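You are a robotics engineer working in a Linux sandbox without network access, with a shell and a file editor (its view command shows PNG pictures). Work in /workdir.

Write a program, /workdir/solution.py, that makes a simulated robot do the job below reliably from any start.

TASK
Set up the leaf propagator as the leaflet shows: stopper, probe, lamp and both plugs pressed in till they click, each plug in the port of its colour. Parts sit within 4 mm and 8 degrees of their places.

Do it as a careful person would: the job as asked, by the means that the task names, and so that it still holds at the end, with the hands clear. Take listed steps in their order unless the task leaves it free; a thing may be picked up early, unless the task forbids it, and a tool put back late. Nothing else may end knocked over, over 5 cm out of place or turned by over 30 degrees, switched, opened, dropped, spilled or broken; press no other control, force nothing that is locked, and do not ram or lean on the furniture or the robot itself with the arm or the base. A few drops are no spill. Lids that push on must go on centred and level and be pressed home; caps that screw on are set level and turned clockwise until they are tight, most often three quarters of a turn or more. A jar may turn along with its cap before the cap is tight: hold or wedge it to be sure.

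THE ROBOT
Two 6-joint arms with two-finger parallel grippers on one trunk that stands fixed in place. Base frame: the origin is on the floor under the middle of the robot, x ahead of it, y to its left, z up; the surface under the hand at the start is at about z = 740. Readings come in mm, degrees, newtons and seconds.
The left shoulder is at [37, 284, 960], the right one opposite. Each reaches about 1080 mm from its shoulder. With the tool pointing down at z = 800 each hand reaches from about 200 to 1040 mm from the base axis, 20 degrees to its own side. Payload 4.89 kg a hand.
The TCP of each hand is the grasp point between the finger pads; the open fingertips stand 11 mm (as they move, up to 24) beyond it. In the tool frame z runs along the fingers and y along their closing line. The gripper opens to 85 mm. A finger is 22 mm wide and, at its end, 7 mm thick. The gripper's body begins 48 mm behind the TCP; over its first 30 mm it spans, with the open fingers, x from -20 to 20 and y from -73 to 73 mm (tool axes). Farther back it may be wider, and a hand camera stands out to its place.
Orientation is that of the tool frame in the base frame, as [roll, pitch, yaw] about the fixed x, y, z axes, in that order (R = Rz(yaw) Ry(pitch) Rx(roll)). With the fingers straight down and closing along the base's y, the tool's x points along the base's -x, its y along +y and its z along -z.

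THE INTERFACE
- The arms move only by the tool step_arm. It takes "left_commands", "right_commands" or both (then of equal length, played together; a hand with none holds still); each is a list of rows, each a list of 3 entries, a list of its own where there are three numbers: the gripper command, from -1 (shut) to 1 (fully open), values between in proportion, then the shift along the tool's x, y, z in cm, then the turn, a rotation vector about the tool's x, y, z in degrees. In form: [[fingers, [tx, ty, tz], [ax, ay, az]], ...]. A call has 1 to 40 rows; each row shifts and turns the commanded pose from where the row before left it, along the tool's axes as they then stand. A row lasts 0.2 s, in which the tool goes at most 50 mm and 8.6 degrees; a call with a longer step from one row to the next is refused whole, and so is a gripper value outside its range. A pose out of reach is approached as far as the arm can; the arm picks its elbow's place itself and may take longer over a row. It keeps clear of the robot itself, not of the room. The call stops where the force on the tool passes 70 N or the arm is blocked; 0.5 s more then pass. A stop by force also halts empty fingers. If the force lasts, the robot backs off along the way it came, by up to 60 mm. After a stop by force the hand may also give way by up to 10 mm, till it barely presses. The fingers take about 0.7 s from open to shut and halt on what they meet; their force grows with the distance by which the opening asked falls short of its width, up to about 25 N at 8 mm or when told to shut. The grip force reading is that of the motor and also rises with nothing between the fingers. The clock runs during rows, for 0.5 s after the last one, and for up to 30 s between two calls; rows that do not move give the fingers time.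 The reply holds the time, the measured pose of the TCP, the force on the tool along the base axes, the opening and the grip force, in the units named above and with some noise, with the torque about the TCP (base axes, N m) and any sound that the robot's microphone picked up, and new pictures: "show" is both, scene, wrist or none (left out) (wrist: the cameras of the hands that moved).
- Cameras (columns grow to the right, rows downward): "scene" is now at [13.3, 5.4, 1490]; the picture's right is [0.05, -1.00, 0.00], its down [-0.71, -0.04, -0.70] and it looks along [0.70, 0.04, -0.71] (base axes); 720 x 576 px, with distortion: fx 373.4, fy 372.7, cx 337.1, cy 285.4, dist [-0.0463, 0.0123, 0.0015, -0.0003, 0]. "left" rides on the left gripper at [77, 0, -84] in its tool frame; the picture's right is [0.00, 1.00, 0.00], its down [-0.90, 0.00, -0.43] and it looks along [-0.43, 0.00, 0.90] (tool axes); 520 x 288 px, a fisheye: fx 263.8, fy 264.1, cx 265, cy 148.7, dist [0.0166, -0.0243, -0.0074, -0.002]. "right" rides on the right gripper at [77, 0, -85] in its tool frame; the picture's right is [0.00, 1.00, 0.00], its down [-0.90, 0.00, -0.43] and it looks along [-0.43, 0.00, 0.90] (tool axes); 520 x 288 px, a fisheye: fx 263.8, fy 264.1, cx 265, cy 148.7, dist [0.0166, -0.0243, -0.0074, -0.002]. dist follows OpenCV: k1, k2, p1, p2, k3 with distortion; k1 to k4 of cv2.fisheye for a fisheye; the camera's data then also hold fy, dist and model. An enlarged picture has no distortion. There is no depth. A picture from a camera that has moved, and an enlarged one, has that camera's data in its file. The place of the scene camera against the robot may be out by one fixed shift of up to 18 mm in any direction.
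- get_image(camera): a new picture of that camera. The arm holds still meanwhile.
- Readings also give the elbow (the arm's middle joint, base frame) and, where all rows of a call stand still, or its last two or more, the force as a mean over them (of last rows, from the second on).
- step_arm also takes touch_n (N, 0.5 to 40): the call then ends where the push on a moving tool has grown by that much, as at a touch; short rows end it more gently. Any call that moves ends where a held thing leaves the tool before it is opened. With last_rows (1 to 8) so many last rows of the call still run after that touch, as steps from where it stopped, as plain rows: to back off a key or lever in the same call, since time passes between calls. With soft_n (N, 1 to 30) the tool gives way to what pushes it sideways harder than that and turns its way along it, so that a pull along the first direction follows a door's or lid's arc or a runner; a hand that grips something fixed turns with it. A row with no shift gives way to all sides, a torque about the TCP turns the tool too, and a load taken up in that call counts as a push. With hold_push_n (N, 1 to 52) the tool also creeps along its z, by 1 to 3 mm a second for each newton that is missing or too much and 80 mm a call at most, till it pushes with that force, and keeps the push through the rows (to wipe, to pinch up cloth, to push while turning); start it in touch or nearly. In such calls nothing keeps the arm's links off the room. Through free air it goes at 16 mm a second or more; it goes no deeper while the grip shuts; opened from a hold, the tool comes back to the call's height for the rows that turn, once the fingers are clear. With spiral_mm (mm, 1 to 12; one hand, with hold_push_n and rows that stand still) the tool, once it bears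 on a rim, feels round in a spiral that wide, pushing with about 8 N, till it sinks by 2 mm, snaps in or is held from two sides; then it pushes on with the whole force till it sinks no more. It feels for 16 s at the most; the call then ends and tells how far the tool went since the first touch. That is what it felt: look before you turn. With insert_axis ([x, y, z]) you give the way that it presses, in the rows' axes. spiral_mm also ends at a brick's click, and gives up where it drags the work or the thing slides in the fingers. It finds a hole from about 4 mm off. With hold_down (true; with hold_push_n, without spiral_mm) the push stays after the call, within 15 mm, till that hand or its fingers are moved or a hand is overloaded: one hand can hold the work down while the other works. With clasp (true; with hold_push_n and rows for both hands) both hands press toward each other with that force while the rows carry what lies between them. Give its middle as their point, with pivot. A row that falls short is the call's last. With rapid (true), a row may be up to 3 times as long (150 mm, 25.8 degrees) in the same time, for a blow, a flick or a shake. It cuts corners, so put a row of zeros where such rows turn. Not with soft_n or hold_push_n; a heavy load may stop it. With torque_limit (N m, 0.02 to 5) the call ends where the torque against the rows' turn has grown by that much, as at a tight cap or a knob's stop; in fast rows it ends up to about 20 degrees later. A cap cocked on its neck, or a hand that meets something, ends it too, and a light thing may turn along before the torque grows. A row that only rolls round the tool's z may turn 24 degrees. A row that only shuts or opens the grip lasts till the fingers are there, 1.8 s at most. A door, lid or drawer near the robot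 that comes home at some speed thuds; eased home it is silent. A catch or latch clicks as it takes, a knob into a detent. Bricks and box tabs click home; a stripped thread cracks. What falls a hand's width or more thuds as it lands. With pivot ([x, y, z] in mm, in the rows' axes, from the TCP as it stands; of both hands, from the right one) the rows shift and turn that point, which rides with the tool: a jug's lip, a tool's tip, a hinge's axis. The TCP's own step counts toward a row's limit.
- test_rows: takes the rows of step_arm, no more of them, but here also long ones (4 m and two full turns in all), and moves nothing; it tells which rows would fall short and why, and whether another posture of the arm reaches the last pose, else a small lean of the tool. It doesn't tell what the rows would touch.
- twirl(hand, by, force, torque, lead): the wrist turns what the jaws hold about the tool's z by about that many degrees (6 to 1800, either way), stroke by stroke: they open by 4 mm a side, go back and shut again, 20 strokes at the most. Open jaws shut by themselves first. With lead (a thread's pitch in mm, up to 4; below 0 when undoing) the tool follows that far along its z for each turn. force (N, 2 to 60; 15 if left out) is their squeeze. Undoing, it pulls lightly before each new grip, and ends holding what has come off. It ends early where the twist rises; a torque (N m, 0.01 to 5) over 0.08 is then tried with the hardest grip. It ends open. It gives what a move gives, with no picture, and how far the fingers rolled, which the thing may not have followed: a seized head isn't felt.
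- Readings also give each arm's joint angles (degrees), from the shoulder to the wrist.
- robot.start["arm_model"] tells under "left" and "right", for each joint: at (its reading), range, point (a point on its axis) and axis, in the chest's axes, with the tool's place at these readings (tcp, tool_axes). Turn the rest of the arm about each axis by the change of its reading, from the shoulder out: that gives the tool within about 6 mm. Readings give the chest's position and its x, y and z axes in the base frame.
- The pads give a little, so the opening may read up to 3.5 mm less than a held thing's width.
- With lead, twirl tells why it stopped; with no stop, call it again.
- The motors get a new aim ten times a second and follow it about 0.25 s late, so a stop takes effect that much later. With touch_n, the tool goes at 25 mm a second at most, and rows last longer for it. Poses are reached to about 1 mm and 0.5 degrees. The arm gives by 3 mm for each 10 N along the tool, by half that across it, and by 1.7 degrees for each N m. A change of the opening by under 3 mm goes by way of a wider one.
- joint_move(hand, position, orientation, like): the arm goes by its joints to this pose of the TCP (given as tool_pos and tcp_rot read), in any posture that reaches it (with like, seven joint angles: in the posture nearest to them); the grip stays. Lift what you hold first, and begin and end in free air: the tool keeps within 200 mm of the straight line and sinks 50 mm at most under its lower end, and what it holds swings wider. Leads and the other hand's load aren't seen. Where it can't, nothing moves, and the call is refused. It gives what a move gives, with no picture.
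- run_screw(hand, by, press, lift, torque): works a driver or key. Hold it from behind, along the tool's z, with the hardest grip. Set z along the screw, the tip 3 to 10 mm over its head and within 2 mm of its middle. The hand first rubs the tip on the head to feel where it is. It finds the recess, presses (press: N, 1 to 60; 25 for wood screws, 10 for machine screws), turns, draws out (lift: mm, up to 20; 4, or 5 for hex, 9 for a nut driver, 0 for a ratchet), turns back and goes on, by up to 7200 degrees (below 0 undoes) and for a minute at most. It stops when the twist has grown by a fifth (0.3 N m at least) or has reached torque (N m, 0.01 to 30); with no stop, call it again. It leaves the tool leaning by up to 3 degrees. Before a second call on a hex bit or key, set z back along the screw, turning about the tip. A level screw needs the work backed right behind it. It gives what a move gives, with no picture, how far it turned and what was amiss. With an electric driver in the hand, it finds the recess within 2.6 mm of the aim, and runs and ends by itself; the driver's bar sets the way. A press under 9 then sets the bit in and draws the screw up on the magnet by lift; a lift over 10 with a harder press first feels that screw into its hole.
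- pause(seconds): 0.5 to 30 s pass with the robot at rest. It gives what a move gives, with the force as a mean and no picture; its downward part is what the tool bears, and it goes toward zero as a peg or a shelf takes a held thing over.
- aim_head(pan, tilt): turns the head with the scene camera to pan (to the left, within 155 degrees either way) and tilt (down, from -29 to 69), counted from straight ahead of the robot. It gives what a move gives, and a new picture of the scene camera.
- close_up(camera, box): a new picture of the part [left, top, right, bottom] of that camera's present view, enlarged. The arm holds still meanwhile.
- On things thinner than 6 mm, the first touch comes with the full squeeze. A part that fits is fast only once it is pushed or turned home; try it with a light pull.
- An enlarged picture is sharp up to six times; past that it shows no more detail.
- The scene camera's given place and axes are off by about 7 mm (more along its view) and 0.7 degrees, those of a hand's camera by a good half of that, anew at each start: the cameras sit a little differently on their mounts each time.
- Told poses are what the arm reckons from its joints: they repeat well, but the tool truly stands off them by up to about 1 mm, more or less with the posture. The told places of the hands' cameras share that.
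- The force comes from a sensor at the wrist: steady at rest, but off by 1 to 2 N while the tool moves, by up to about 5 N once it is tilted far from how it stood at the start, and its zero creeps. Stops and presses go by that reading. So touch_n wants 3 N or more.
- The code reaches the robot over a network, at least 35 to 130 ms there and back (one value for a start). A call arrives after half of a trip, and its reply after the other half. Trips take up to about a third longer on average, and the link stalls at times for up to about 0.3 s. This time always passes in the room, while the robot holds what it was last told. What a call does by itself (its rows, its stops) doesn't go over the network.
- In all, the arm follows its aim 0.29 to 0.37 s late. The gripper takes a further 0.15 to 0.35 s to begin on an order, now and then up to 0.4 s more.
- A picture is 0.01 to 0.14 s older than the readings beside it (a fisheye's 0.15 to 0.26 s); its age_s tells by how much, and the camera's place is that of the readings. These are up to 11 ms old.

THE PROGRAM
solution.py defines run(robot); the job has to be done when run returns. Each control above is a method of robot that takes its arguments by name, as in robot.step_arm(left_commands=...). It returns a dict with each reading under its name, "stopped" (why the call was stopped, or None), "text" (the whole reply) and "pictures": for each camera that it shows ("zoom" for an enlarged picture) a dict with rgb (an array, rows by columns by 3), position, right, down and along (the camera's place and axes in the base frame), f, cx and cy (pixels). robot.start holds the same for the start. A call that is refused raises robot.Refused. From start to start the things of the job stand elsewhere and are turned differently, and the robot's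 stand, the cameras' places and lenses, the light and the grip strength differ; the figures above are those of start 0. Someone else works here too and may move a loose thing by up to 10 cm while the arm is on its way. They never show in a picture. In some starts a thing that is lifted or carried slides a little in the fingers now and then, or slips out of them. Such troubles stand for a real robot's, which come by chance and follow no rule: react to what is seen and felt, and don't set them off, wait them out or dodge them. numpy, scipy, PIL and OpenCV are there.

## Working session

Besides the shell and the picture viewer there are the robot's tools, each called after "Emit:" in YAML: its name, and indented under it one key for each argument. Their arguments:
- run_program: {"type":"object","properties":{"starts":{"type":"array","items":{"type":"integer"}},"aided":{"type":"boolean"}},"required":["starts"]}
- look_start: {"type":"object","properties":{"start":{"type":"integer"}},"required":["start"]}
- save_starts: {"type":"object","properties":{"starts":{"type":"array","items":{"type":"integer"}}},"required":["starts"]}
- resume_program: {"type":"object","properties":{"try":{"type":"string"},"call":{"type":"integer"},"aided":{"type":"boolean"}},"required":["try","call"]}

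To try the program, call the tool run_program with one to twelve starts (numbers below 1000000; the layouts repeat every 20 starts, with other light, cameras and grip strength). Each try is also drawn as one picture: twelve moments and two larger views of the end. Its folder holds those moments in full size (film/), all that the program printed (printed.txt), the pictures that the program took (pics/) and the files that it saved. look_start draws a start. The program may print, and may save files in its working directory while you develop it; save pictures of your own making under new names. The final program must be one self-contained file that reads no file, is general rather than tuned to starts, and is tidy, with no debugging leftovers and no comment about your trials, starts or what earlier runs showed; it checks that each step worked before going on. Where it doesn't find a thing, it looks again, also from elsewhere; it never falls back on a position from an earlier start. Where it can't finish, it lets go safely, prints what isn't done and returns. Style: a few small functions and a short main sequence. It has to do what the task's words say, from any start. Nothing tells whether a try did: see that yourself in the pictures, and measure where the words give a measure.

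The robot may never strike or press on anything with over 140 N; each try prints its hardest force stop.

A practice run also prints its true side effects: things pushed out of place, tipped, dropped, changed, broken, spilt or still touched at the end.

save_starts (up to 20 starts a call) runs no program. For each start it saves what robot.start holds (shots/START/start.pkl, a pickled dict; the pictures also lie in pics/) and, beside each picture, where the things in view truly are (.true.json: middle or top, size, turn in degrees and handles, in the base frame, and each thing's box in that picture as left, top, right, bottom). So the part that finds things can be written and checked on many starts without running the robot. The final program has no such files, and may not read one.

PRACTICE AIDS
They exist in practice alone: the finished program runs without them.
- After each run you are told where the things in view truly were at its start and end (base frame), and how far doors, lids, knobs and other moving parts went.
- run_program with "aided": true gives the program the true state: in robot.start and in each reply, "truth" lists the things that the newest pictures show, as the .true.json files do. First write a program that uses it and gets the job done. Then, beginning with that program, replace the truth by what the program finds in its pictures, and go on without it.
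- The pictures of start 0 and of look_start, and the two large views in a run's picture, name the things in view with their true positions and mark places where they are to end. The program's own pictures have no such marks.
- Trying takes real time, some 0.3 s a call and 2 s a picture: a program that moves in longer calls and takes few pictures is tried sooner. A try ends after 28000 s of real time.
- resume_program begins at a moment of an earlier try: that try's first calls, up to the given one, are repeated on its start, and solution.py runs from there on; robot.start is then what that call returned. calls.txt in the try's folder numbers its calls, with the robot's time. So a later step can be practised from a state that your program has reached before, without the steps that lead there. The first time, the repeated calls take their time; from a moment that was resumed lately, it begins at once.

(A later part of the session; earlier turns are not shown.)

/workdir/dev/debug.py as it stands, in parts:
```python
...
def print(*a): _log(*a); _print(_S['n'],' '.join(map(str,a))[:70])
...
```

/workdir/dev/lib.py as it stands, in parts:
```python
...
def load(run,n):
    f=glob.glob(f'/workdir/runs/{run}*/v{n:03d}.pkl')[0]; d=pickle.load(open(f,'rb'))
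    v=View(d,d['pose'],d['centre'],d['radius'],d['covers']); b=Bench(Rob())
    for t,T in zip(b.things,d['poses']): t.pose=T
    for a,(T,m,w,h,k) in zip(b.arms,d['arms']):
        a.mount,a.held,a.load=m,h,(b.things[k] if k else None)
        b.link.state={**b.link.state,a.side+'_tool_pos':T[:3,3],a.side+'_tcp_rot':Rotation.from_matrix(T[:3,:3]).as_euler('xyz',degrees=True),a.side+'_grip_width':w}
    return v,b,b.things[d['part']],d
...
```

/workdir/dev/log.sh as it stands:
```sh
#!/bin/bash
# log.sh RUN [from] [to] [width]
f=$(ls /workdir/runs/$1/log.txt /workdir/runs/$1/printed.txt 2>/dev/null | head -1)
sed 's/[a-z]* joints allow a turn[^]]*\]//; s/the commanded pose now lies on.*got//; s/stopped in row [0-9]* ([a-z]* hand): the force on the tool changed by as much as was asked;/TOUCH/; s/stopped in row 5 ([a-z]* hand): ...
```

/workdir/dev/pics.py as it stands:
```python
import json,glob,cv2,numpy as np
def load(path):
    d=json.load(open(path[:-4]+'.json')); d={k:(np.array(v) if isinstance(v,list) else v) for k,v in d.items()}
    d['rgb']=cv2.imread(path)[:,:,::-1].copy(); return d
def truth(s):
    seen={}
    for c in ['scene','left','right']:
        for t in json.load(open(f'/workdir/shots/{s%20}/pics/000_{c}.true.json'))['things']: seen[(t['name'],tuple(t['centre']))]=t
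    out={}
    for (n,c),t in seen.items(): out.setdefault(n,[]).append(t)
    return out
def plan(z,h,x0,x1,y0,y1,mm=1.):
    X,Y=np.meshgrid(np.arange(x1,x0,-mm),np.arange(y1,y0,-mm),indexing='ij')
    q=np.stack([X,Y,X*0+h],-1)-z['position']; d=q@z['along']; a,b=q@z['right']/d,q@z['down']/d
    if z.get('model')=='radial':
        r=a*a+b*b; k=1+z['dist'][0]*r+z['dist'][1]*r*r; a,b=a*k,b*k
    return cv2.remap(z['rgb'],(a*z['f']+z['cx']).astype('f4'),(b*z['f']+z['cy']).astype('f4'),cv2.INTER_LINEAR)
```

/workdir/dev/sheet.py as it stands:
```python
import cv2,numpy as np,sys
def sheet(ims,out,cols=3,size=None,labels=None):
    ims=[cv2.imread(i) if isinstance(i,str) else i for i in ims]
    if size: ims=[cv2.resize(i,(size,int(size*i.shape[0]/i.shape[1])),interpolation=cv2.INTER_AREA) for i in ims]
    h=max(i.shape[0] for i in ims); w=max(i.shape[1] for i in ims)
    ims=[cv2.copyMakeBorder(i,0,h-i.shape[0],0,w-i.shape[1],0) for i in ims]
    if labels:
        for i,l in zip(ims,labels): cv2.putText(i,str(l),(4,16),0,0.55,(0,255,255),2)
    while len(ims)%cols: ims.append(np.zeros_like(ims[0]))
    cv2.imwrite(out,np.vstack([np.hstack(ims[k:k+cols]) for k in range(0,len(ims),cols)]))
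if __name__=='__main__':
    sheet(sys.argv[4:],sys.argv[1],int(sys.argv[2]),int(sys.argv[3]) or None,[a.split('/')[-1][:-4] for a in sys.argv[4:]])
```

```bash
cd /workdir/dev; sed -i "s/| awk -v a=/| sed -E 's#hardest press of base, trunk or arm so far: ([0-9]+) N stops so far: [0-9]+##' | awk -v a=/" log.sh; grep -n "hardest" ../runs/021_start12/log.txt | head -2 | cut -c1-500; grep -c hardest ../runs/0*/log.txt; ./log.sh 021_start12 180 314 200
```

```text
219:[271 1335s] right 17  [ 708.2 -139.   920.2] F [-1.3 -1.6  1.4] w 16.1 | the right forearm leant on something, up to 92 N hardest press of base, trunk or arm so far: 89 N stops so far: 1 stopped in row 14 (right hand): the arm was blocked (forearm on something outside); the commanded pose is now the measured one
220:[272 1358s] right 29  [ 673.1 -413.2  830.8] F [ 0.2 -1.3  0.6] w 16.1 | hardest press of base, trunk or arm so far: 89 N stops so far: 1
../runs/021_start1/log.txt:0
../runs/021_start11/log.txt:0
../runs/021_start12/log.txt:70
../runs/021_start18/log.txt:0
../runs/021_start3/log.txt:0
../runs/021_start4/log.txt:0
../runs/021_start6/log.txt:0
../runs/021_start8/log.txt:0
[183 525s] see dome True 0.90 [736.9 -80.3 762.3] yaw -89.8 tilt 0.5 true [736.0, -81.0, 802.0] yaw -90.0 tilt 0 err [0.5 0.6 0.3]
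[183 525s] === install stopper
[187 535s] see stopper True 0.97 [ 849.7 -508.6 772.4] yaw 156.5 tilt 1.2 true [850.0, -508.0, 774.0] yaw -93.0 tilt 0 err [-0.3 -0.5 0.9]
[187 546s] plan stopper right roll 68>109 lean 1>0 open 38.8 [736.1 -40.4 833.4] yaw 150.2 tilt 0.5
[191 557s] confirm stopper 0.94 moved [ 0.1 0. -0.4] tilt 1 true [850.0, -508.0, 774.0] yaw -93.0 tilt 0 err [-0.2 -0.5 0.5]
[195 563s] confirm stopper 0.84 moved [-0. -0. 0.] tilt 1 true [850.0, -508.0, 774.0] yaw -93.0 tilt 0 err [-0.2 -0.5 0.6]
[200 589s] aim stopper 0.60 held moved [-0.1 0. -0.1] [-0. -0.1 -0. ] holder 0.89 moved [-0.6 -0.4 0. ] true [734.0, -40.0, 878.0] yaw -96.0 tilt 1 err [ 0.5 -0.3 0.2]
[202 597s] right 11 {'touch_n': 4} [735.6 -41.2 861.1] F [-0.8 0.4 1. ] w 18.8 | heard: snap TOUCH 
[204 601s] === install probe
[207 607s] see probe True 0.71 [ 882.5 -275.3 748. ] yaw 90.1 tilt 89.5 true [887.0, -277.0, 758.0] yaw -3.0 tilt 90 err [ -4.7 -3.3 -10. ]
[207 608s] plan probe None
[207 608s] plan probe None
[210 619s] see parts block True 0.78 [ 833.3 -390.1 740.5] yaw -92.9 tilt 0.4 true [834.0, -390.0, 756.0] yaw -93.0 tilt 0 err [-0.6 -0. 0.5]
[212 622s] see blue plug True 0.94 [ 817.2 -466.6 772.5] yaw -179.2 tilt 0.3 true [818.0, -467.0, 779.0] yaw -93.0 tilt 0 err [-0.7 0.4 0. ]
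[212 632s] plan blue plug right roll 1>-1 lean 20>20 open 34 [ 820.7 -407. 772.7] yaw -172.9 tilt 0.4
[216 643s] confirm blue plug 0.81 moved [ 0.1 -0.1 -0.5] tilt 1 true [818.0, -467.0, 779.0] yaw -93.0 tilt 0 err [-0.5 0.2 -0.5]
[220 649s] confirm blue plug 0.68 moved [-0.2 0.1 0.3] tilt 1 true [818.0, -467.0, 779.0] yaw -93.0 tilt 0 err [-0.7 0.3 -0.2]
[225 1069s] haul [ 825.5 -325.4 1300. ] None [[805.0, -319.0, 856.0]]
[227 1104s] haul [ 612.2 -494.6 1300. ] None [[586.0, -490.0, 859.0]]
[229 1126s] haul [ 612.2 -494.6 1140. ] None [[646.0, -466.0, 748.0]]
[232 1140s] aim blue plug 0.53 held moved [-0.1 0. 0. ] [-0. -0.2 -0. ] holder 0.64 moved [-0.3 0. 0. ] true [820.0, -407.0, 822.0] yaw -86.0 tilt 0 err [-0.1 -0.2 0.4]
[234 1155s] right 12 {'touch_n': 4} [ 811.6 -405.8 802.8] F [0.3 0.2 1.7] w 13.7 | TOUCH 
[239 1173s] see probe False 0.00 [ 612.2 -494.6 748. ] yaw 0.0 tilt 90.0 true [665.0, -426.0, 748.0] yaw -74.0 tilt 90 err [-57.8 -68.6 0. ]
[241 1177s] see probe True 0.83 [ 660.5 -427.7 748. ] yaw 14.0 tilt 90.7 true [665.0, -426.0, 748.0] yaw -74.0 tilt 90 err [ 0.3 -0.4 -0.1]
[243 1181s] see probe True 0.88 [ 660.5 -427.8 748. ] yaw 15.7 tilt 90.4 true [665.0, -426.0, 748.0] yaw -74.0 tilt 90 err [ 0.3 -0.4 -0. ]
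[243 1182s] plan probe right roll -23>-9 lean 20>70 open 24 [ 735.8 -120.8 833.2] yaw -149.9 tilt 0.5
[247 1194s] confirm probe 0.84 moved [-0.6 0.3 0.6] tilt 90 true [665.0, -426.0, 748.0] yaw -74.0 tilt 90 err [-0.2 -0. 0.6]
[251 1212s] confirm probe 0.14 moved [0. 0. 0.] tilt 90 true [658.0, -425.0, 748.0] yaw -69.0 tilt 90 err [ 6.8 -1. 0.6]
[253 1227s] Trying again: the probe is not where it was
[256 1242s] see probe True 0.84 [ 653.1 -425.4 748. ] yaw 17.3 tilt 92.3 true [657.0, -423.0, 748.0] yaw -69.0 tilt 90 err [ 0.8 -0.9 -0.2]
[256 1243s] plan probe right roll -25>-9 lean 22>70 open 24 [ 735.8 -120.8 833.2] yaw -149.9 tilt 0.5
[260 1253s] confirm probe 0.85 moved [-0.2 0.4 0.4] tilt 89 true [657.0, -423.0, 748.0] yaw -69.0 tilt 90 err [ 0.6 -0.2 0.5]
[264 1268s] confirm probe 0.34 moved [-4.4 2.3 -0.4] tilt 90 true [652.0, -419.0, 748.0] yaw -73.0 tilt 90 err [ 1.1 -1.8 -0. ]
[270 1319s] aim probe 0.57 held moved [2.6 1.8 0.6] [-0.5 21.5 0.8] holder 0.54 moved [-0.7 -0.7 -0.1] true [736.0, -120.0, 888.0] yaw -13.0 tilt 3 err [ 0.6 1.3 -0.9]
[271 1335s] right 17 [ 708.2 -139. 920.2] F [-1.3 -1.6 1.4] w 16.1 | the right forearm leant on something, up to 92 N  stopped in row 14 (right hand): the arm was blocked (forearm on something outside
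[274 1371s] right 26 {'touch_n': 4} [ 673.6 -414. 778.7] F [-0.2 -1. -0.3] w 16.1 |  TOUCH 
[276 1381s] Trying again: the right hand fell short: stopped in row 14 (right hand): the arm was blocked (forearm on something outside)
[279 1390s] see probe True 0.88 [ 649.1 -434.5 748. ] yaw -136.1 tilt 78.9 true [653.0, -431.0, 748.0] yaw -41.0 tilt 78 err [-0.2 -0.1 1. ]
[279 1391s] plan probe right roll -53>-7 lean 4>75 open 24 [ 735.1 -121.5 833.1] yaw -149.9 tilt 0.5
[283 1400s] confirm probe 0.81 moved [-0. 0. 0.] tilt 78 true [653.0, -431.0, 748.0] yaw -41.0 tilt 78 err [-0.3 -0.1 1. ]
[287 1407s] confirm probe 0.88 moved [-0.2 0.1 0.2] tilt 78 true [653.0, -431.0, 748.0] yaw -41.0 tilt 78 err [-0.5 0. 1.2]
[289 1415s] right 8 [ 674.2 -410.7 819.9] F [ 0.1 -0.2 0.4] w 0.0 |  stopped in row 8 (right hand): the held thing left the tool
[293 1422s] Trying again: the right hand fell short: stopped in row 8 (right hand): the held thing left the tool
[296 1431s] see probe True 0.86 [ 656.5 -423. 748. ] yaw 46.7 tilt 90.4 true [660.0, -419.0, 748.0] yaw -41.0 tilt 90 err [-0.1 -0.3 -0. ]
[296 1432s] plan probe right roll -52>-7 lean 15>75 open 24 [ 735.1 -121.5 833.1] yaw -149.9 tilt 0.5
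[300 1440s] confirm probe 0.81 moved [-0.1 0.1 0.2] tilt 90 true [660.0, -419.0, 748.0] yaw -41.0 tilt 90 err [-0.3 -0.2 0.2]
[304 1449s] confirm probe 0.83 moved [0. 0.2 0.1] tilt 90 true [660.0, -419.0, 748.0] yaw -41.0 tilt 90 err [-0.3 0. 0.3]
[309 1495s] aim probe 0.68 held moved [ 0.2 -0. 0.1] [ 0. 0.1 -0. ] holder 0.54 moved [-0.4 -0.3 -0.1] true [736.0, -121.0, 890.0] yaw -36.0 tilt 0 err [-0.2 -0.1 -0.6]
[311 1518s] right 17 {'touch_n': 4} [ 718. -131.6 875.4] F [-1.1 -0.9 0.8] w 16.1 |  TOUCH 
[312 1532s] right 5 {'hold_push_n': 20, , 'spiral_mm': 4} [ 717.2 -131.3 866.7] F [-0.7 -0.8 2.7] w 16.1 | went: [-0.5, 0.4, -7.4] heard: snap  it sank and bears again, or is held from two sides
[314 1560s] === install lamp
```

```bash
cd /workdir/dev; ./log.sh 021_start11 135 160 200; echo; ./log.sh 021_start11 225 292 200;  echo; ./log.sh 021_start6 276 400 200
```

```text
[135 411s] see cell True 0.66 [619.4 353.8 740.1] yaw 45.0 tilt 0.6 true [618.0, 353.0, 765.0] yaw -45.0 tilt 0 err [ 1.2 0.8 -0.4]
[135 413s] plan cell left roll 52>70 lean 1>0 open 60 [715.8 39.3 752.5] yaw 0.2 tilt 0.2
[139 421s] confirm cell 0.88 moved [-0.3 0. 0.6] tilt 1 true [618.0, 353.0, 765.0] yaw -45.0 tilt 0 err [0.8 0.8 0.2]
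[143 427s] confirm cell 0.60 moved [-0.2 -0. 0.3] tilt 1 true [618.0, 353.0, 765.0] yaw -45.0 tilt 0 err [0.7 0.8 0.5]
[146 438s] left 21 [684.8 141.8 880.1] F [0.9 0.3 0.3] w 0.0 | stopped in row 15 (left hand): the held thing left the tool
[150 447s] Trying again: the left hand fell short: stopped in row 15 (left hand): the held thing left the tool
[152 449s] see cell False 0.01 [618.5 353.2 740. ] yaw 45.4 tilt 0.6 true [599.0, 246.0, 765.0] yaw -68.0 tilt 0 err [ 19.3 107.3 -0.5]
[154 454s] see cell True 0.70 [600.1 245.2 740. ] yaw 22.8 tilt 0.1 true [599.0, 246.0, 765.0] yaw -68.0 tilt 0 err [ 1. -0.9 -0.5]
[156 457s] see cell True 0.90 [600.3 245.2 740. ] yaw 22.5 tilt 0.3 true [599.0, 246.0, 765.0] yaw -68.0 tilt 0 err [ 1.2 -0.7 -0.5]
[156 459s] plan cell left roll -27>-20 lean 0>0 open 60 [715.8 39.3 752.5] yaw 0.2 tilt 0.2
[160 468s] confirm cell 0.47 moved [-0.5 0.7 1. ] tilt 1 true [599.0, 246.0, 765.0] yaw -68.0 tilt 0 err [0.9 0.1 0.5]

[226 648s] see blue plug True 0.94 [ 741.1 -374.9 772.6] yaw -168.6 tilt 0.5 true [741.0, -376.0, 779.0] yaw -84.0 tilt 0 err [0.1 1. 0.1]
[226 659s] plan blue plug right roll -4>-4 lean 20>20 open 34 [ 735.1 -315.5 772.8] yaw -163.9 tilt 0.3
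[230 669s] confirm blue plug 0.93 moved [ 0.6 -0.4 -1.3] tilt 1 true [741.0, -376.0, 779.0] yaw -84.0 tilt 0 err [ 0.8 0.6 -1.2]
[234 675s] confirm blue plug 0.40 moved [ 0. -0. -0.1] tilt 1 true [741.0, -376.0, 779.0] yaw -84.0 tilt 0 err [ 0.8 0.6 -1.4]
[239 689s] aim blue plug 0.60 held moved [-0.6 -0.1 -0.5] [ 0.1 -0.2 -0. ] holder 0.63 moved [-0.1 -0. 0. ] true [735.0, -315.0, 823.0] yaw -81.0 tilt 1 err [ 1.4 -0.3 -0.3]
[241 701s] right 12 {'touch_n': 4} [ 726.4 -315.2 802.3] F [-0.6 -1.1 1.9] w 13.7 | TOUCH 
[246 1098s] see probe True 0.86 [ 661.7 -305.5 748. ] yaw 31.4 tilt 93.2 true [665.0, -304.0, 748.0] yaw 123.0 tilt 90 err [ 1. 1.1 -0.3]
[246 1099s] plan probe None
[246 1099s] plan probe right roll 145>-7 lean 17>34 open 24 [ 461.8 -365. 747.6] yaw 0.0 tilt 76.5
[250 1110s] confirm probe 0.74 moved [-1.6 -1.1 -0.1] tilt 89 true [665.0, -304.0, 748.0] yaw 123.0 tilt 90 err [-0.7 0.2 -0. ]
[254 1123s] confirm probe 0.87 moved [-4.9 2.2 0.1] tilt 75 true [660.0, -302.0, 749.0] yaw 130.0 tilt 75 err [-0.5 0.1 0.3]
[261 1206s] right 22 {'touch_n': 4} [ 449.4 -364.4 771.6] F [-0.2 -0.1 -0.2] w 16.0 | TOUCH 
[266 1226s] see probe True 0.88 [ 460.6 -370.1 748. ] yaw -17.8 tilt 89.9 true [456.0, -368.0, 748.0] yaw -108.0 tilt 90 err [-0.1 -0.5 0. ]
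[266 1227s] plan probe left roll 141>-19 lean 20>70 open 24 [685.9 30. 832.5] yaw -169.8 tilt 0.2
[269 1244s] Trying again: the left hand fell short: None
[273 1264s] see probe True 0.89 [ 460.7 -370. 748. ] yaw -18.2 tilt 89.9 true [456.0, -368.0, 748.0] yaw -108.0 tilt 90 err [-0. -0.4 0. ]
[273 1265s] plan probe left roll -39>-26 lean 20>70 open 24 [685.9 30. 832.5] yaw 50.2 tilt 0.2
[278 1280s] confirm probe 0.89 moved [ 0.2 -0.1 -0. ] tilt 89 true [456.0, -368.0, 748.0] yaw -108.0 tilt 90 err [ 0.2 -0.5 0. ]
[282 1288s] confirm probe 0.85 moved [ 0.1 -0. 0. ] tilt 89 true [456.0, -368.0, 748.0] yaw -108.0 tilt 90 err [ 0.3 -0.5 0.1]
[287 1324s] aim probe 0.79 held moved [ 0. -0.1 0.1] [0. 0.1 0. ] holder 0.78 moved [0. 0.7 0. ] true [687.0, 28.0, 889.0] yaw 18.0 tilt 1 err [0.5 0.5 0.3]
[289 1343s] left 16 {'touch_n': 4} [698.4 46.2 871.3] F [-1.2 4.2 1.7] w 15.6 | TOUCH 
[290 1356s] left 5 {'hold_push_n': 20, , 'spiral_mm': 4} [699.3 46.1 862. ] F [-1.9 3.7 3. ] w 15.6 | went: [0.5, 0.0, -7.7] heard: snap it sank and bears again, or is held from two sides
[292 1362s] === install lamp

[279 1433s] confirm lamp 0.85 moved [-0.4 -0.7 0.3] tilt 2 true [680.0, -263.0, 835.0] yaw -86.0 tilt 2 err [-1.1 -0.4 0.4]
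[283 1440s] confirm lamp 0.94 moved [0.9 1. 0.4] tilt 2 true [680.0, -263.0, 835.0] yaw -86.0 tilt 2 err [-0.5 0.1 0.4]
[286 1450s] Trying again: the fingers did not close on the lamp
[288 1453s] see lamp True 0.94 [ 740.3 -258.2 773. ] yaw -85.6 tilt 2.2 true [680.0, -263.0, 835.0] yaw -86.0 tilt 2 err [-0.7 0.3 0.6]
[288 1454s] plan lamp right roll -2>20 lean 2>0 open 42 [725.3 -29.9 770.1] yaw -89.8 tilt 0.0
[292 1461s] confirm lamp 0.83 moved [ 0.2 -0.3 0.2] tilt 2 true [680.0, -263.0, 835.0] yaw -86.0 tilt 2 err [-0.6 0.1 0.6]
[296 1470s] confirm lamp 0.95 moved [ 0.4 -1. -0.1] tilt 2 true [680.0, -263.0, 835.0] yaw -86.0 tilt 2 err [-0.4 -0.4 0.4]
[301 1510s] aim lamp 0.70 held moved [-0.2 0. 0.1] [ 0. -0.2 -0. ] holder 0.92 moved [-0.7 0.9 0.1] true [668.0, -29.0, 884.0] yaw -90.0 tilt 1 err [-0.5 -0.3 1. ]
[303 1534s] right 16 {'touch_n': 4} [728.2 -29.4 917.3] F [ 1. 0.2 -0.4] w 22.1 | heard: snap TOUCH 
[305 1590s] === install blue plug
[308 2013s] see blue plug True 0.91 [ 726. -391. 773.2] yaw 102.2 tilt 9.3 true [728.0, -390.0, 779.0] yaw -151.0 tilt 8 err [-1.2 -0.3 0.6]
[308 2017s] plan blue plug right roll -85>-73 lean 13>20 open 34 [ 604.6 -142.6 770.2] yaw 110.1 tilt 0.0
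[312 2047s] confirm blue plug 0.71 moved [ 0.5 -0. -0.8] tilt 9 true [728.0, -390.0, 779.0] yaw -151.0 tilt 8 err [-0.7 -0.3 -0.2]
[316 2055s] confirm blue plug 0.10 moved [0. 0. 0.] tilt 9 true [728.0, -390.0, 779.0] yaw -151.0 tilt 8 err [-0.7 -0.3 -0.2]
[318 2058s] Trying again: the blue plug is not where it was
[320 2061s] see blue plug True 0.80 [ 726.6 -392. 772.5] yaw 101.8 tilt 12.3 true [728.0, -390.0, 779.0] yaw -151.0 tilt 8 err [-0.5 -0.8 -0.1]
[320 2065s] plan blue plug right roll -83>-73 lean 9>20 open 34 [ 604.6 -142.6 770.2] yaw 110.1 tilt 0.0
[324 2073s] confirm blue plug 0.78 moved [ 0.1 0.4 -0.2] tilt 12 true [728.0, -390.0, 779.0] yaw -151.0 tilt 8 err [-0.5 -0.5 -0.3]
[328 2080s] confirm blue plug 0.22 moved [0. 0. 0.] tilt 12 true [728.0, -390.0, 779.0] yaw -151.0 tilt 8 err [-0.5 -0.5 -0.3]
[330 2084s] Trying again: the blue plug is not where it was
[332 2087s] see blue plug True 0.83 [ 726.3 -391.8 772.3] yaw 102.7 tilt 12.3 true [728.0, -390.0, 779.0] yaw -151.0 tilt 8 err [-0.9 -0.7 -0.3]
[332 2091s] plan blue plug right roll -84>-73 lean 9>20 open 34 [ 604.6 -142.6 770.2] yaw 110.1 tilt 0.0
[336 2100s] confirm blue plug 0.79 moved [ 0.2 0.4 -0.8] tilt 12 true [728.0, -390.0, 779.0] yaw -151.0 tilt 8 err [-0.7 -0.2 -1.1]
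[340 2108s] confirm blue plug 0.28 moved [0. 0. 0.] tilt 12 true [728.0, -390.0, 779.0] yaw -151.0 tilt 8 err [-0.7 -0.2 -1.1]
[342 2113s] Trying again: the blue plug is not where it was
[344 2115s] see blue plug True 0.80 [ 726.7 -391.4 771.6] yaw 104.3 tilt 12.5 true [728.0, -390.0, 779.0] yaw -151.0 tilt 8 err [-0.5 -0.3 -1.1]
[344 2119s] plan blue plug right roll -86>-73 lean 9>20 open 34 [ 604.6 -142.6 770.2] yaw 110.1 tilt 0.0
[348 2127s] confirm blue plug 0.81 moved [ 0.2 0.4 -0.4] tilt 12 true [728.0, -390.0, 779.0] yaw -151.0 tilt 8 err [-0.3 0. -1.4]
[352 2134s] confirm blue plug 0.24 moved [0. 0. 0.] tilt 12 true [728.0, -390.0, 779.0] yaw -151.0 tilt 8 err [-0.3 0. -1.4]
[354 2138s] Trying again: the blue plug is not where it was
[356 2140s] see blue plug True 0.81 [ 726.6 -391.3 771.3] yaw 106.3 tilt 12.5 true [728.0, -390.0, 779.0] yaw -151.0 tilt 8 err [-0.6 -0.1 -1.4]
[356 2143s] plan blue plug right roll -102>-90 lean 12>20 open 34 [ 604.6 -142.6 770.2] yaw 110.1 tilt 0.0
[360 2151s] confirm blue plug 0.85 moved [ 0.1 -0.1 0.4] tilt 11 true [728.0, -390.0, 779.0] yaw -151.0 tilt 8 err [-0.6 -0.3 -0.9]
[364 2159s] confirm blue plug 0.39 moved [0. 0. 0.2] tilt 11 true [728.0, -390.0, 779.0] yaw -151.0 tilt 8 err [-0.6 -0.4 -0.7]
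[369 2203s] aim blue plug 0.38 held moved [-0. 0. -2.2] [ 0.1 -6.5 -0. ] holder 0.91 moved [ 0.3 0.4 -0.2] true [605.0, -142.0, 820.0] yaw -146.0 tilt 3 err [ 0. -1.2 1. ]
[371 2229s] right 12 {'touch_n': 4} [ 605.2 -147.3 809.4] F [-0.8 -0.5 -2.3] w 14.1 | TOUCH 
[372 2248s] right 5 {'hold_push_n': 20, , 'spiral_mm': 4} [ 605.4 -148.9 801.1] F [-1. -1.1 2.3] w 14.1 | went: [0.3, -1.6, -6.0] heard: snap it sank and bears again, or is held from two sides
[374 2266s] === install yellow plug
[377 2277s] see yellow plug True 0.92 [ 723.8 -329.5 773.2] yaw 158.4 tilt 0.4 true [725.0, -330.0, 779.0] yaw -107.0 tilt 0 err [-1.2 0.6 0.7]
[377 2282s] plan yellow plug right roll -13>-30 lean 20>20 open 34 [ 680. -142.2 770.1] yaw -170.0 tilt 0.0
[381 2293s] confirm yellow plug 0.81 moved [ 0.4 -0. -0.9] tilt 1 true [725.0, -330.0, 779.0] yaw -107.0 tilt 0 err [-0.8 0.6 -0.2]
[385 2300s] confirm yellow plug 0.69 moved [ 0.2 -0. -0.4] tilt 1 true [725.0, -330.0, 779.0] yaw -107.0 tilt 0 err [-0.6 0.5 -0.6]
[390 2325s] aim yellow plug 0.22 held moved [-0.6 -0. -0.4] [ 0. -0.2 -0. ] holder 0.88 moved [ 0.2 0. -0.2] true [681.0, -142.0, 819.0] yaw -71.0 tilt 1 err [-0.3 0.3 0.7]
[392 2342s] right 12 {'touch_n': 4} [ 673.5 -148.1 809.1] F [-0.3 0.1 -2.8] w 14.1 | TOUCH 
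[393 2380s] right 5 {'hold_push_n': 20, , 'spiral_mm': 4} [ 672.3 -148.5 801.1] F [-1.2 -0.4 0.5] w 13.7 | went: [-0.8, -0.2, -6.0] heard: snap it sank and bears again, or is held from two sides
[396 2393s] Not done: nothing
[396 2393s] end
```

```bash
cd /workdir/dev; ./log.sh 021_start1 204 270 200; echo; ./log.sh 021_start4 204 293 200; echo;  ./log.sh 021_start8 200 400 200
```

```text
[205 612s] === install probe
[208 622s] see probe True 0.85 [ 737.2 -554.9 748. ] yaw 168.4 tilt 90.1 true [732.0, -554.0, 748.0] yaw -102.0 tilt 90 err [0.3 0.1 0. ]
[208 622s] plan probe None
[208 622s] plan probe None
[211 629s] see parts block True 0.82 [ 699.5 -366.1 740.5] yaw -75.9 tilt 0.2 true [700.0, -366.0, 756.0] yaw -76.0 tilt 0 err [-0.5 -0.1 0.5]
[214 634s] see blue plug True 0.92 [ 706.5 -444. 772.6] yaw -165.8 tilt 0.2 true [707.0, -445.0, 779.0] yaw -76.0 tilt 0 err [-0.4 1. 0.1]
[214 640s] plan blue plug right roll -15>-20 lean 20>20 open 34 [ 692.2 -386. 772.5] yaw -155.9 tilt 0.2
[218 649s] confirm blue plug 0.87 moved [ 0.6 -0.3 -1.3] tilt 1 true [707.0, -445.0, 779.0] yaw -76.0 tilt 0 err [ 0.2 0.8 -1.2]
[222 655s] confirm blue plug 0.44 moved [ 0. -0. -0.1] tilt 1 true [707.0, -445.0, 779.0] yaw -76.0 tilt 0 err [ 0.2 0.7 -1.3]
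[227 716s] haul [ 608.6 -497.3 1300. ] None [[562.0, -493.0, 857.0]]
[229 837s] haul [ 471.1 -434.4 1300. ] None [[423.0, -429.0, 858.0]]
[231 1118s] haul [ 471.1 -434.4 1140. ] None [[448.0, -447.0, 748.0]]
[234 1132s] aim blue plug 0.40 held moved [-0.5 0. -0.3] [-0. -0.2 0. ] holder 0.65 moved [-0.1 -0. -0. ] true [693.0, -384.0, 823.0] yaw -66.0 tilt 1 err [-0. 0.3 0.2]
[236 1145s] right 12 {'touch_n': 4} [ 684.2 -387.6 802.7] F [0.8 0.4 1. ] w 14.1 | TOUCH 
[241 1161s] see probe True 0.83 [ 439.9 -447.3 748. ] yaw -33.2 tilt 93.0 true [443.0, -449.0, 748.0] yaw -120.0 tilt 90 err [ 1.1 -1. -0.3]
[241 1161s] plan probe None
[241 1161s] plan probe right roll 8>166 lean 17>34 open 24 [ 471. -434.4 747.6] yaw 0.0 tilt 76.5
[245 1170s] confirm probe 0.71 moved [-1.3 0.8 0. ] tilt 90 true [443.0, -449.0, 748.0] yaw -120.0 tilt 90 err [-0.1 -0.1 0. ]
[247 1178s] right 5 {'touch_n': 6} [ 451. -453.2 775.9] F [1.3 1.1 0.6] w 23.6 | TOUCH 
[249 1185s] Trying again: the right hand fell short: TOUCH 
[252 1194s] see probe True 0.88 [ 440.9 -443.7 748. ] yaw -24.1 tilt 91.4 true [446.0, -445.0, 748.0] yaw -107.0 tilt 90 err [-0.3 -0.3 -0.1]
[252 1194s] plan probe right roll -5>-3 lean 16>75 open 24 [634.5 -19.4 832.9] yaw -149.8 tilt 0.3
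[256 1205s] confirm probe 0.58 moved [0. 0.5 0.4] tilt 90 true [446.0, -445.0, 748.0] yaw -107.0 tilt 90 err [-0.2 0.3 0.5]
[260 1217s] confirm probe 0.57 moved [-0. -0. -0.] tilt 89 true [446.0, -445.0, 748.0] yaw -107.0 tilt 90 err [-0.2 0.3 0.5]
[265 1257s] aim probe 0.42 held moved [0. 0. 0.1] [ 0. -0.1 -0. ] holder 0.59 moved [-0.6 -0.5 0.1] true [634.0, -19.0, 891.0] yaw -27.0 tilt 0 err [-1.1 -0.2 -0. ]
[267 1275s] right 16 {'touch_n': 4} [617.3 -29.8 876. ] F [1.5 0.6 1.3] w 15.6 | TOUCH 
[268 1287s] right 5 {'hold_push_n': 20, , 'spiral_mm': 4} [617. -30.3 867.3] F [1.9 0.1 2.9] w 15.6 | went: [-0.2, -0.4, -7.4] heard: snap it sank and bears again, or is held from two sides
[270 1292s] === install lamp

[204 615s] see parts block True 0.83 [ 710.2 -245.2 740.9] yaw -85.7 tilt 0.4 true [710.0, -246.0, 756.0] yaw -86.0 tilt 0 err [0.3 0.8 0.9]
[206 617s] see blue plug True 0.94 [ 703.8 -323.4 772.6] yaw -173.3 tilt 0.4 true [704.0, -324.0, 779.0] yaw -86.0 tilt 0 err [-0.1 0.6 0.1]
[206 630s] plan blue plug right roll -11>-13 lean 20>20 open 34 [ 699.7 -263.5 773.1] yaw -165.7 tilt 0.4
[210 640s] confirm blue plug 0.81 moved [-0.1 0.1 0.2] tilt 1 true [704.0, -324.0, 779.0] yaw -86.0 tilt 0 err [-0.3 0.7 0.3]
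[214 647s] confirm blue plug 0.56 moved [-0. 0. -0.] tilt 1 true [704.0, -324.0, 779.0] yaw -86.0 tilt 0 err [-0.3 0.7 0.3]
[219 1069s] haul [ 555.6 -114.8 1300. ] None [[532.0, -111.0, 862.0]]
[221 1097s] haul [ 502. -364.9 1300. ] None [[488.0, -351.0, 863.0]]
[223 1121s] haul [ 502. -364.9 1140. ] None [[481.0, -354.0, 748.0]]
[226 1136s] aim blue plug 0.41 held moved [ 0.4 -0.1 0.3] [0. 0.1 0. ] holder 0.59 moved [-0.4 -0. -0. ] true [697.0, -263.0, 820.0] yaw -80.0 tilt 0 err [0.2 1.4 0.7]
[228 1149s] right 12 {'touch_n': 4} [ 690.4 -266.7 803.8] F [ 0.4 -0.4 0.6] w 14.0 | TOUCH 
[233 1169s] see probe True 0.74 [ 480.1 -350.7 748. ] yaw -76.5 tilt 93.4 true [481.0, -354.0, 748.0] yaw -167.0 tilt 90 err [ 0.2 -1.6 -0.3]
[233 1170s] plan probe None
[233 1171s] plan probe right roll -105>-7 lean 17>34 open 24 [ 481.9 -364.9 747.6] yaw 0.0 tilt 76.5
[237 1186s] confirm probe 0.77 moved [-0.3 2.2 0.2] tilt 89 true [481.0, -354.0, 748.0] yaw -167.0 tilt 90 err [-0. 0.6 0.3]
[239 1194s] right 6 {'touch_n': 6} [ 481.9 -360.3 779.5] F [ 0. -1.1 1.3] w 23.5 | TOUCH 
[241 1203s] Trying again: the right hand fell short: TOUCH 
[244 1213s] see probe True 0.78 [ 468.5 -356.5 748. ] yaw 100.9 tilt 89.5 true [470.0, -362.0, 748.0] yaw -162.0 tilt 90 err [0.1 0.7 0. ]
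[244 1213s] plan probe None
[244 1215s] plan probe right roll -110>-7 lean 21>34 open 24 [ 461.9 -364.9 747.6] yaw 0.0 tilt 76.5
[248 1228s] confirm probe 0.81 moved [-0.3 0.4 0.2] tilt 90 true [470.0, -362.0, 748.0] yaw -162.0 tilt 90 err [-0.3 1.1 0.2]
[250 1236s] right 5 {'touch_n': 6} [ 471.9 -368.2 778.3] F [-0.2 -0.7 0.5] w 24.5 | TOUCH 
[252 1243s] Trying again: the right hand fell short: TOUCH 
[255 1253s] see probe True 0.82 [ 459. -361.4 748. ] yaw -81.6 tilt 90.3 true [460.0, -367.0, 748.0] yaw 13.0 tilt 90 err [ 0.1 0.7 -0. ]
[255 1253s] plan probe None
[255 1254s] plan probe right roll -106>-7 lean 20>34 open 24 [ 501.9 -364.9 747.6] yaw 0.0 tilt 76.5
[259 1267s] confirm probe 0.74 moved [-0.4 -0.1 0.3] tilt 90 true [460.0, -367.0, 748.0] yaw 13.0 tilt 90 err [-0.3 0.6 0.3]
[263 1281s] confirm probe 0.73 moved [ 3.7 -0.5 -0.4] tilt 89 true [463.0, -368.0, 748.0] yaw 10.0 tilt 90 err [0.2 1.1 0. ]
[269 1342s] right 22 {'touch_n': 4} [ 489.9 -365.3 770.4] F [-0.4 -0.6 2. ] w 15.5 | TOUCH 
[274 1360s] see probe True 0.84 [ 496.7 -370.8 748. ] yaw -178.5 tilt 92.0 true [492.0, -369.0, 749.0] yaw -91.0 tilt 93 err [-0.3 -2. -1.2]
[274 1360s] plan probe left roll -60>-16 lean 22>69 open 24 [584.3 29.8 833.5] yaw 30.0 tilt 0.5
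[279 1375s] confirm probe 0.77 moved [1.4 1. 0.7] tilt 92 true [492.0, -369.0, 749.0] yaw -91.0 tilt 93 err [ 1. -1. -0.4]
[283 1383s] confirm probe 0.59 moved [ 0.2 0. -0.1] tilt 91 true [492.0, -369.0, 749.0] yaw -91.0 tilt 93 err [ 1.2 -0.9 -0.4]
[288 1430s] aim probe 0.66 held moved [0.1 0.1 0.1] [-0. -0. -0.] holder 0.81 moved [ 0.6 0.6 -0. ] true [583.0, 30.0, 893.0] yaw -6.0 tilt 3 err [-0.6 -0. -1.3]
[290 1446s] left 16 {'touch_n': 4} [602.4 40.5 870.4] F [-2.7 5.1 -4.1] w 15.5 | TOUCH 
[291 1461s] left 5 {'hold_push_n': 20, , 'spiral_mm': 4} [602.8 40.3 862. ] F [-3.5 4.9 -1.6] w 15.5 | went: [0.3, -0.2, -7.0] heard: snap it sank and bears again, or is held from two sides
[293 1468s] === install lamp

[201 551s] see stopper True 0.93 [ 753.6 -524.1 772.6] yaw 46.6 tilt 0.2 true [755.0, -524.0, 774.0] yaw -82.0 tilt 0 err [-1.4 -0.1 1.1]
[201 559s] plan stopper right roll 37>104 lean 20>20 open 38.8 [636.1 9.1 832.5] yaw 29.9 tilt 0.5
[205 570s] confirm stopper 1.00 moved [ 1.6 -0.6 -1.5] tilt 0 true [755.0, -524.0, 774.0] yaw -82.0 tilt 0 err [ 0.2 -0.7 -0.4]
[209 577s] confirm stopper 0.65 moved [ 0.1 -0. -0. ] tilt 1 true [755.0, -524.0, 774.0] yaw -82.0 tilt 0 err [ 0.2 -0.8 -0.5]
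[214 602s] aim stopper 0.57 held moved [-0.3 -0. -0.3] [ 0. -0.3 -0. ] holder 0.83 moved [-0.5 0.7 -0.1] true [637.0, 9.0, 880.0] yaw -101.0 tilt 1 err [ 0.3 -0.2 -0.6]
[216 609s] right 11 {'touch_n': 4} [632.5 17.7 861. ] F [-0.4 0.6 -0.2] w 18.9 | heard: snap TOUCH 
[218 613s] === install probe
[221 620s] see probe True 0.87 [ 649.4 -270.8 748. ] yaw 41.1 tilt 90.6 true [654.0, -267.0, 748.0] yaw 132.0 tilt 90 err [-0.8 -0.5 -0.1]
[221 620s] plan probe right roll -24>-30 lean 41>50 open 24 [635.4 -70.2 833.1] yaw -130.3 tilt 0.5
[224 628s] see parts block True 0.84 [ 716.9 -410.8 740.3] yaw -82.5 tilt 0.2 true [717.0, -411.0, 756.0] yaw -82.0 tilt 0 err [-0.1 0.3 0.3]
[226 631s] see blue plug True 0.96 [ 714.8 -488.8 772.6] yaw -171.9 tilt 0.2 true [716.0, -489.0, 779.0] yaw -82.0 tilt 0 err [-1.2 0.2 0.1]
[226 637s] plan blue plug right roll -12>-17 lean 20>20 open 34 [ 707.4 -429.7 772.4] yaw -162.5 tilt 0.2
[230 646s] confirm blue plug 0.83 moved [ 0.1 -0.1 -0.4] tilt 1 true [716.0, -489.0, 779.0] yaw -82.0 tilt 0 err [-1.1 0.1 -0.3]
[234 653s] confirm blue plug 0.56 moved [-0.1 0. -0. ] tilt 1 true [716.0, -489.0, 779.0] yaw -82.0 tilt 0 err [-1.1 0.1 -0.3]
[239 666s] aim blue plug 0.51 held moved [-0.4 0. -0.2] [-0. -0.2 0. ] holder 0.63 moved [0.2 0. 0. ] true [708.0, -430.0, 821.0] yaw -72.0 tilt 1 err [-1.1 0.5 0.2]
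[241 678s] right 12 {'touch_n': 4} [ 699. -429.8 803. ] F [-0.4 0.2 -0.4] w 14.0 | TOUCH 
[246 694s] see probe True 0.86 [ 649.6 -270.8 748. ] yaw 41.3 tilt 90.5 true [654.0, -267.0, 748.0] yaw 132.0 tilt 90 err [-0.6 -0.5 -0. ]
[246 694s] plan probe right roll -24>-30 lean 41>50 open 24 [635.4 -70.2 833.1] yaw -130.3 tilt 0.5
[250 717s] confirm probe 0.53 moved [-0.3 0.3 0.4] tilt 90 true [654.0, -267.0, 748.0] yaw 132.0 tilt 90 err [-1. -0.2 0.4]
```

```bash
cd /workdir/dev; python - <<'P'
import pickle,glob
s=pickle.load(open(sorted(glob.glob('/workdir/shots/*/start.pkl'))[0],'rb'))
print(s['arm_model']['right']['range'], s['arm_model']['right']['at']); print(s['arm_model']['left']['range'])
P
grep -h "^\[28[3-6] " ../runs/021_start6/log.txt | cut -c1-200; cd ../runs; python ../dev/sheet.py /tmp/s.png 3 450 021_start6/d312.jpg 021_start6/d316.jpg 021_start6/d369.jpg 021_start11/d309.jpg 021_start11/d350.jpg 021_start12/d270.jpg; cat ../dev/lib.py ../dev/rep.py
```

```text
[[-170.0, 170.0], [-95.0, 112.0], [0.0, 0.0], [2.0, 164.0], [-66.0, 273.0], [-170.0, 170.0], [-175.0, 175.0]] [4.85, 7.01, 0.0, 91.99, 99.06, 89.96, 4.81]
[[-170.0, 170.0], [-95.0, 112.0], [0.0, 0.0], [2.0, 164.0], [-66.0, 273.0], [-170.0, 170.0], [-175.0, 175.0]]
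[283 1440s] confirm lamp 0.94 moved [0.9 1.  0.4] tilt 2 true [680.0, -263.0, 835.0] yaw -86.0 tilt 2 err [-0.5  0.1  0.4]
[284 1443s] right 1  [ 737.4 -258.2  918.6] F [-0.6 -0.1  0.3] w 33.6 | 
[285 1446s] right 1  [ 737.4 -258.2  918.7] F [-0.6  0.3  0.1] w 42.4 | 
[286 1450s] right 8  [ 736.3 -258.   978.7] F [-0.6  0.3 -0.8] w 42.4 | 
[286 1450s] Trying again: the fingers did not close on the lamp
import os,sys,pickle,glob,json
for _f in sorted(glob.glob('/workdir/dev/[a-z]_*.py')): exec(compile(open(_f).read(),_f,'exec'))
from sheet import sheet
from scipy.optimize import least_squares
import pics
np.set_printoptions(precision=2,suppress=True,linewidth=200)
def draw(view,T,shapes,im=None,col=(255,0,255),k=1):
    if im is None: im=cv2.resize(view.rgb[:,:,::-1].astype(np.uint8),None,fx=k,fy=k,interpolation=cv2.INTER_CUBIC)
    C=inv(view.pose)@T
    for u,v in (view.pixels(C,outline(view,C,shapes)[0])+.5)*k-.5: cv2.circle(im,(int(u*16),int(v*16)),14,col,-1,cv2.LINE_AA,4)
    return im
def six(T): return np.r_[T[:3,3],Rotation.from_matrix(T[:3,:3]).as_rotvec(degrees=True)]
MOUNT0=shift(77,0,-84.5)@turn('y',-25.5)@turn('z',90)
def measure(make,p0,prior={},reaches=(4,3,2,1.2,.8),out='/tmp/a.png',cols=3,show=None):
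    """make(q) -> list of (view, pose in camera, shapes)"""
    names=list(p0); p=np.array([p0[k] for k in names],float); pi=p.copy(); w=np.array([1/prior.get(k,10) for k in names])
    Q=lambda p:type('Q',(),dict(zip(names,p)))
    def sd(v,C,c,uv):
        px=v.pixels(C,c); h=px[cv2.convexHull(px.astype('f4'),returnPoints=False)[:,0]]; e=unit(np.roll(h,-1,0)-h)[:,::-1]*[1,-1]
        return ((uv[:,None]-h)*e).sum(2).max(1)
    for reach in reaches:
        ms=[]
        for v,C,shapes in make(Q(p)):
            pts,n,uv,ok,sc=edges(v,C,shapes,reach); px=v.pixels(C,pts)
            own=np.argmin([abs(sd(v,C,c,px)) for c,_ in shapes],0) if len(px) else np.zeros(0)
            ms.append([uv[ok&(own==k)] for k in range(len(shapes))])
        f=lambda p:np.concatenate([sd(v,C,c,uv) for (v,C,shapes),m in zip(make(Q(p)),ms) for (c,_),uv in zip(shapes,m)]+[(p-pi)*w])
        r=least_squares(f,p,loss='cauchy',f_scale=max(reach/2,.6),max_nfev=15); p=r.x
    print({k:round(float(a),2) for k,a in zip(names,p)},'med',round(np.median(abs(r.fun)),2))
    ims=[draw(v,v.pose@C,shapes) for v,C,shapes in make(Q(p))]
    sheet([ims[i] for i in show] if show else ims,out,cols)
    return Q(p)
def padshapes(w=85.2):
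    return [(np.array([[a*(10.75-i),s*(w/2+b),z] for a in(-1,1) for b in(0,7) for i,z in((2.8,10.2),(0,7.4),(0,-27))]),'any') for s in(-1,1)]
def calib(ds,t):
    vs=[View(d,covers=placed(d['tool'],gripper(85)[:-1])) for d in ds]; ps=[View(d) for d in ds]
    for v,d in zip(vs,ds): v.told=v.pose=d['tool']@MOUNT0
    B0=shift(t[0],t[1],740)@turn('z',-90)
    M=MOUNT0; B=B0
    for reach,pp in((12,[]),(2.5,ps)):
        x,sh=align([(v,BASE_SHAPES,lambda x,d=d:inv(d['tool']@M@nudge(x[:6]))@B@nudge(x[6:])) for v,d in zip(vs,ds)]+[(p,padshapes(),lambda x:inv(M@nudge(x[:6]))) for p in pp],[5,5,5,.6,.6,.6,5,5,.3,.02,.02,1],reach)
        M=M@nudge(x[:6]); B=B@nudge(x[6:])
    return M,six(inv(B0)@B),sh
def hand_view(d,M):
    v=View(d,covers=placed(d['tool'],gripper(d.get('width') or 85)[:-1])); v.pose=d['tool']@M; return v
class Rob:
    def __init__(s,k=0): s.start=pickle.load(open(f'/workdir/shots/{k}/start.pkl','rb'))
def load(run,n):
    f=glob.glob(f'/workdir/runs/{run}*/v{n:03d}.pkl')[0]; d=pickle.load(open(f,'rb'))
    v=View(d,d['pose'],d['centre'],d['radius'],d['covers']); b=Bench(Rob())
    for t,T in zip(b.things,d['poses']): t.pose=T
    for a,(T,m,w,h,k) in zip(b.arms,d['arms']):
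        a.mount,a.held,a.load=m,h,(b.things[k] if k else None)
        b.link.state={**b.link.state,a.side+'_tool_pos':T[:3,3],a.side+'_tcp_rot':Rotation.from_matrix(T[:3,:3]).as_euler('xyz',degrees=True),a.side+'_grip_width':w}
    return v,b,b.things[d['part']],d
def show(T): return f"{T[:3,3]} yaw {heading(T[:,0]):.1f} tilt {angle(T[:3,2],UP):.1f}"
def rep(f,*pairs):
    s=open('/workdir/dev/'+f).read()
    for a,b in zip(pairs[::2],pairs[1::2]):
        assert s.count(a)==1,(f,s.count(a),a)
        s=s.replace(a,b)
    open('/workdir/dev/'+f,'w').write(s)
def between(f,a,b,new):
    s=open('/workdir/dev/'+f).read()
    i=s.index(a); j=s.index(b,i+1) if b else len(s)
    open('/workdir/dev/'+f,'w').write(s[:i]+new+s[j:])
```

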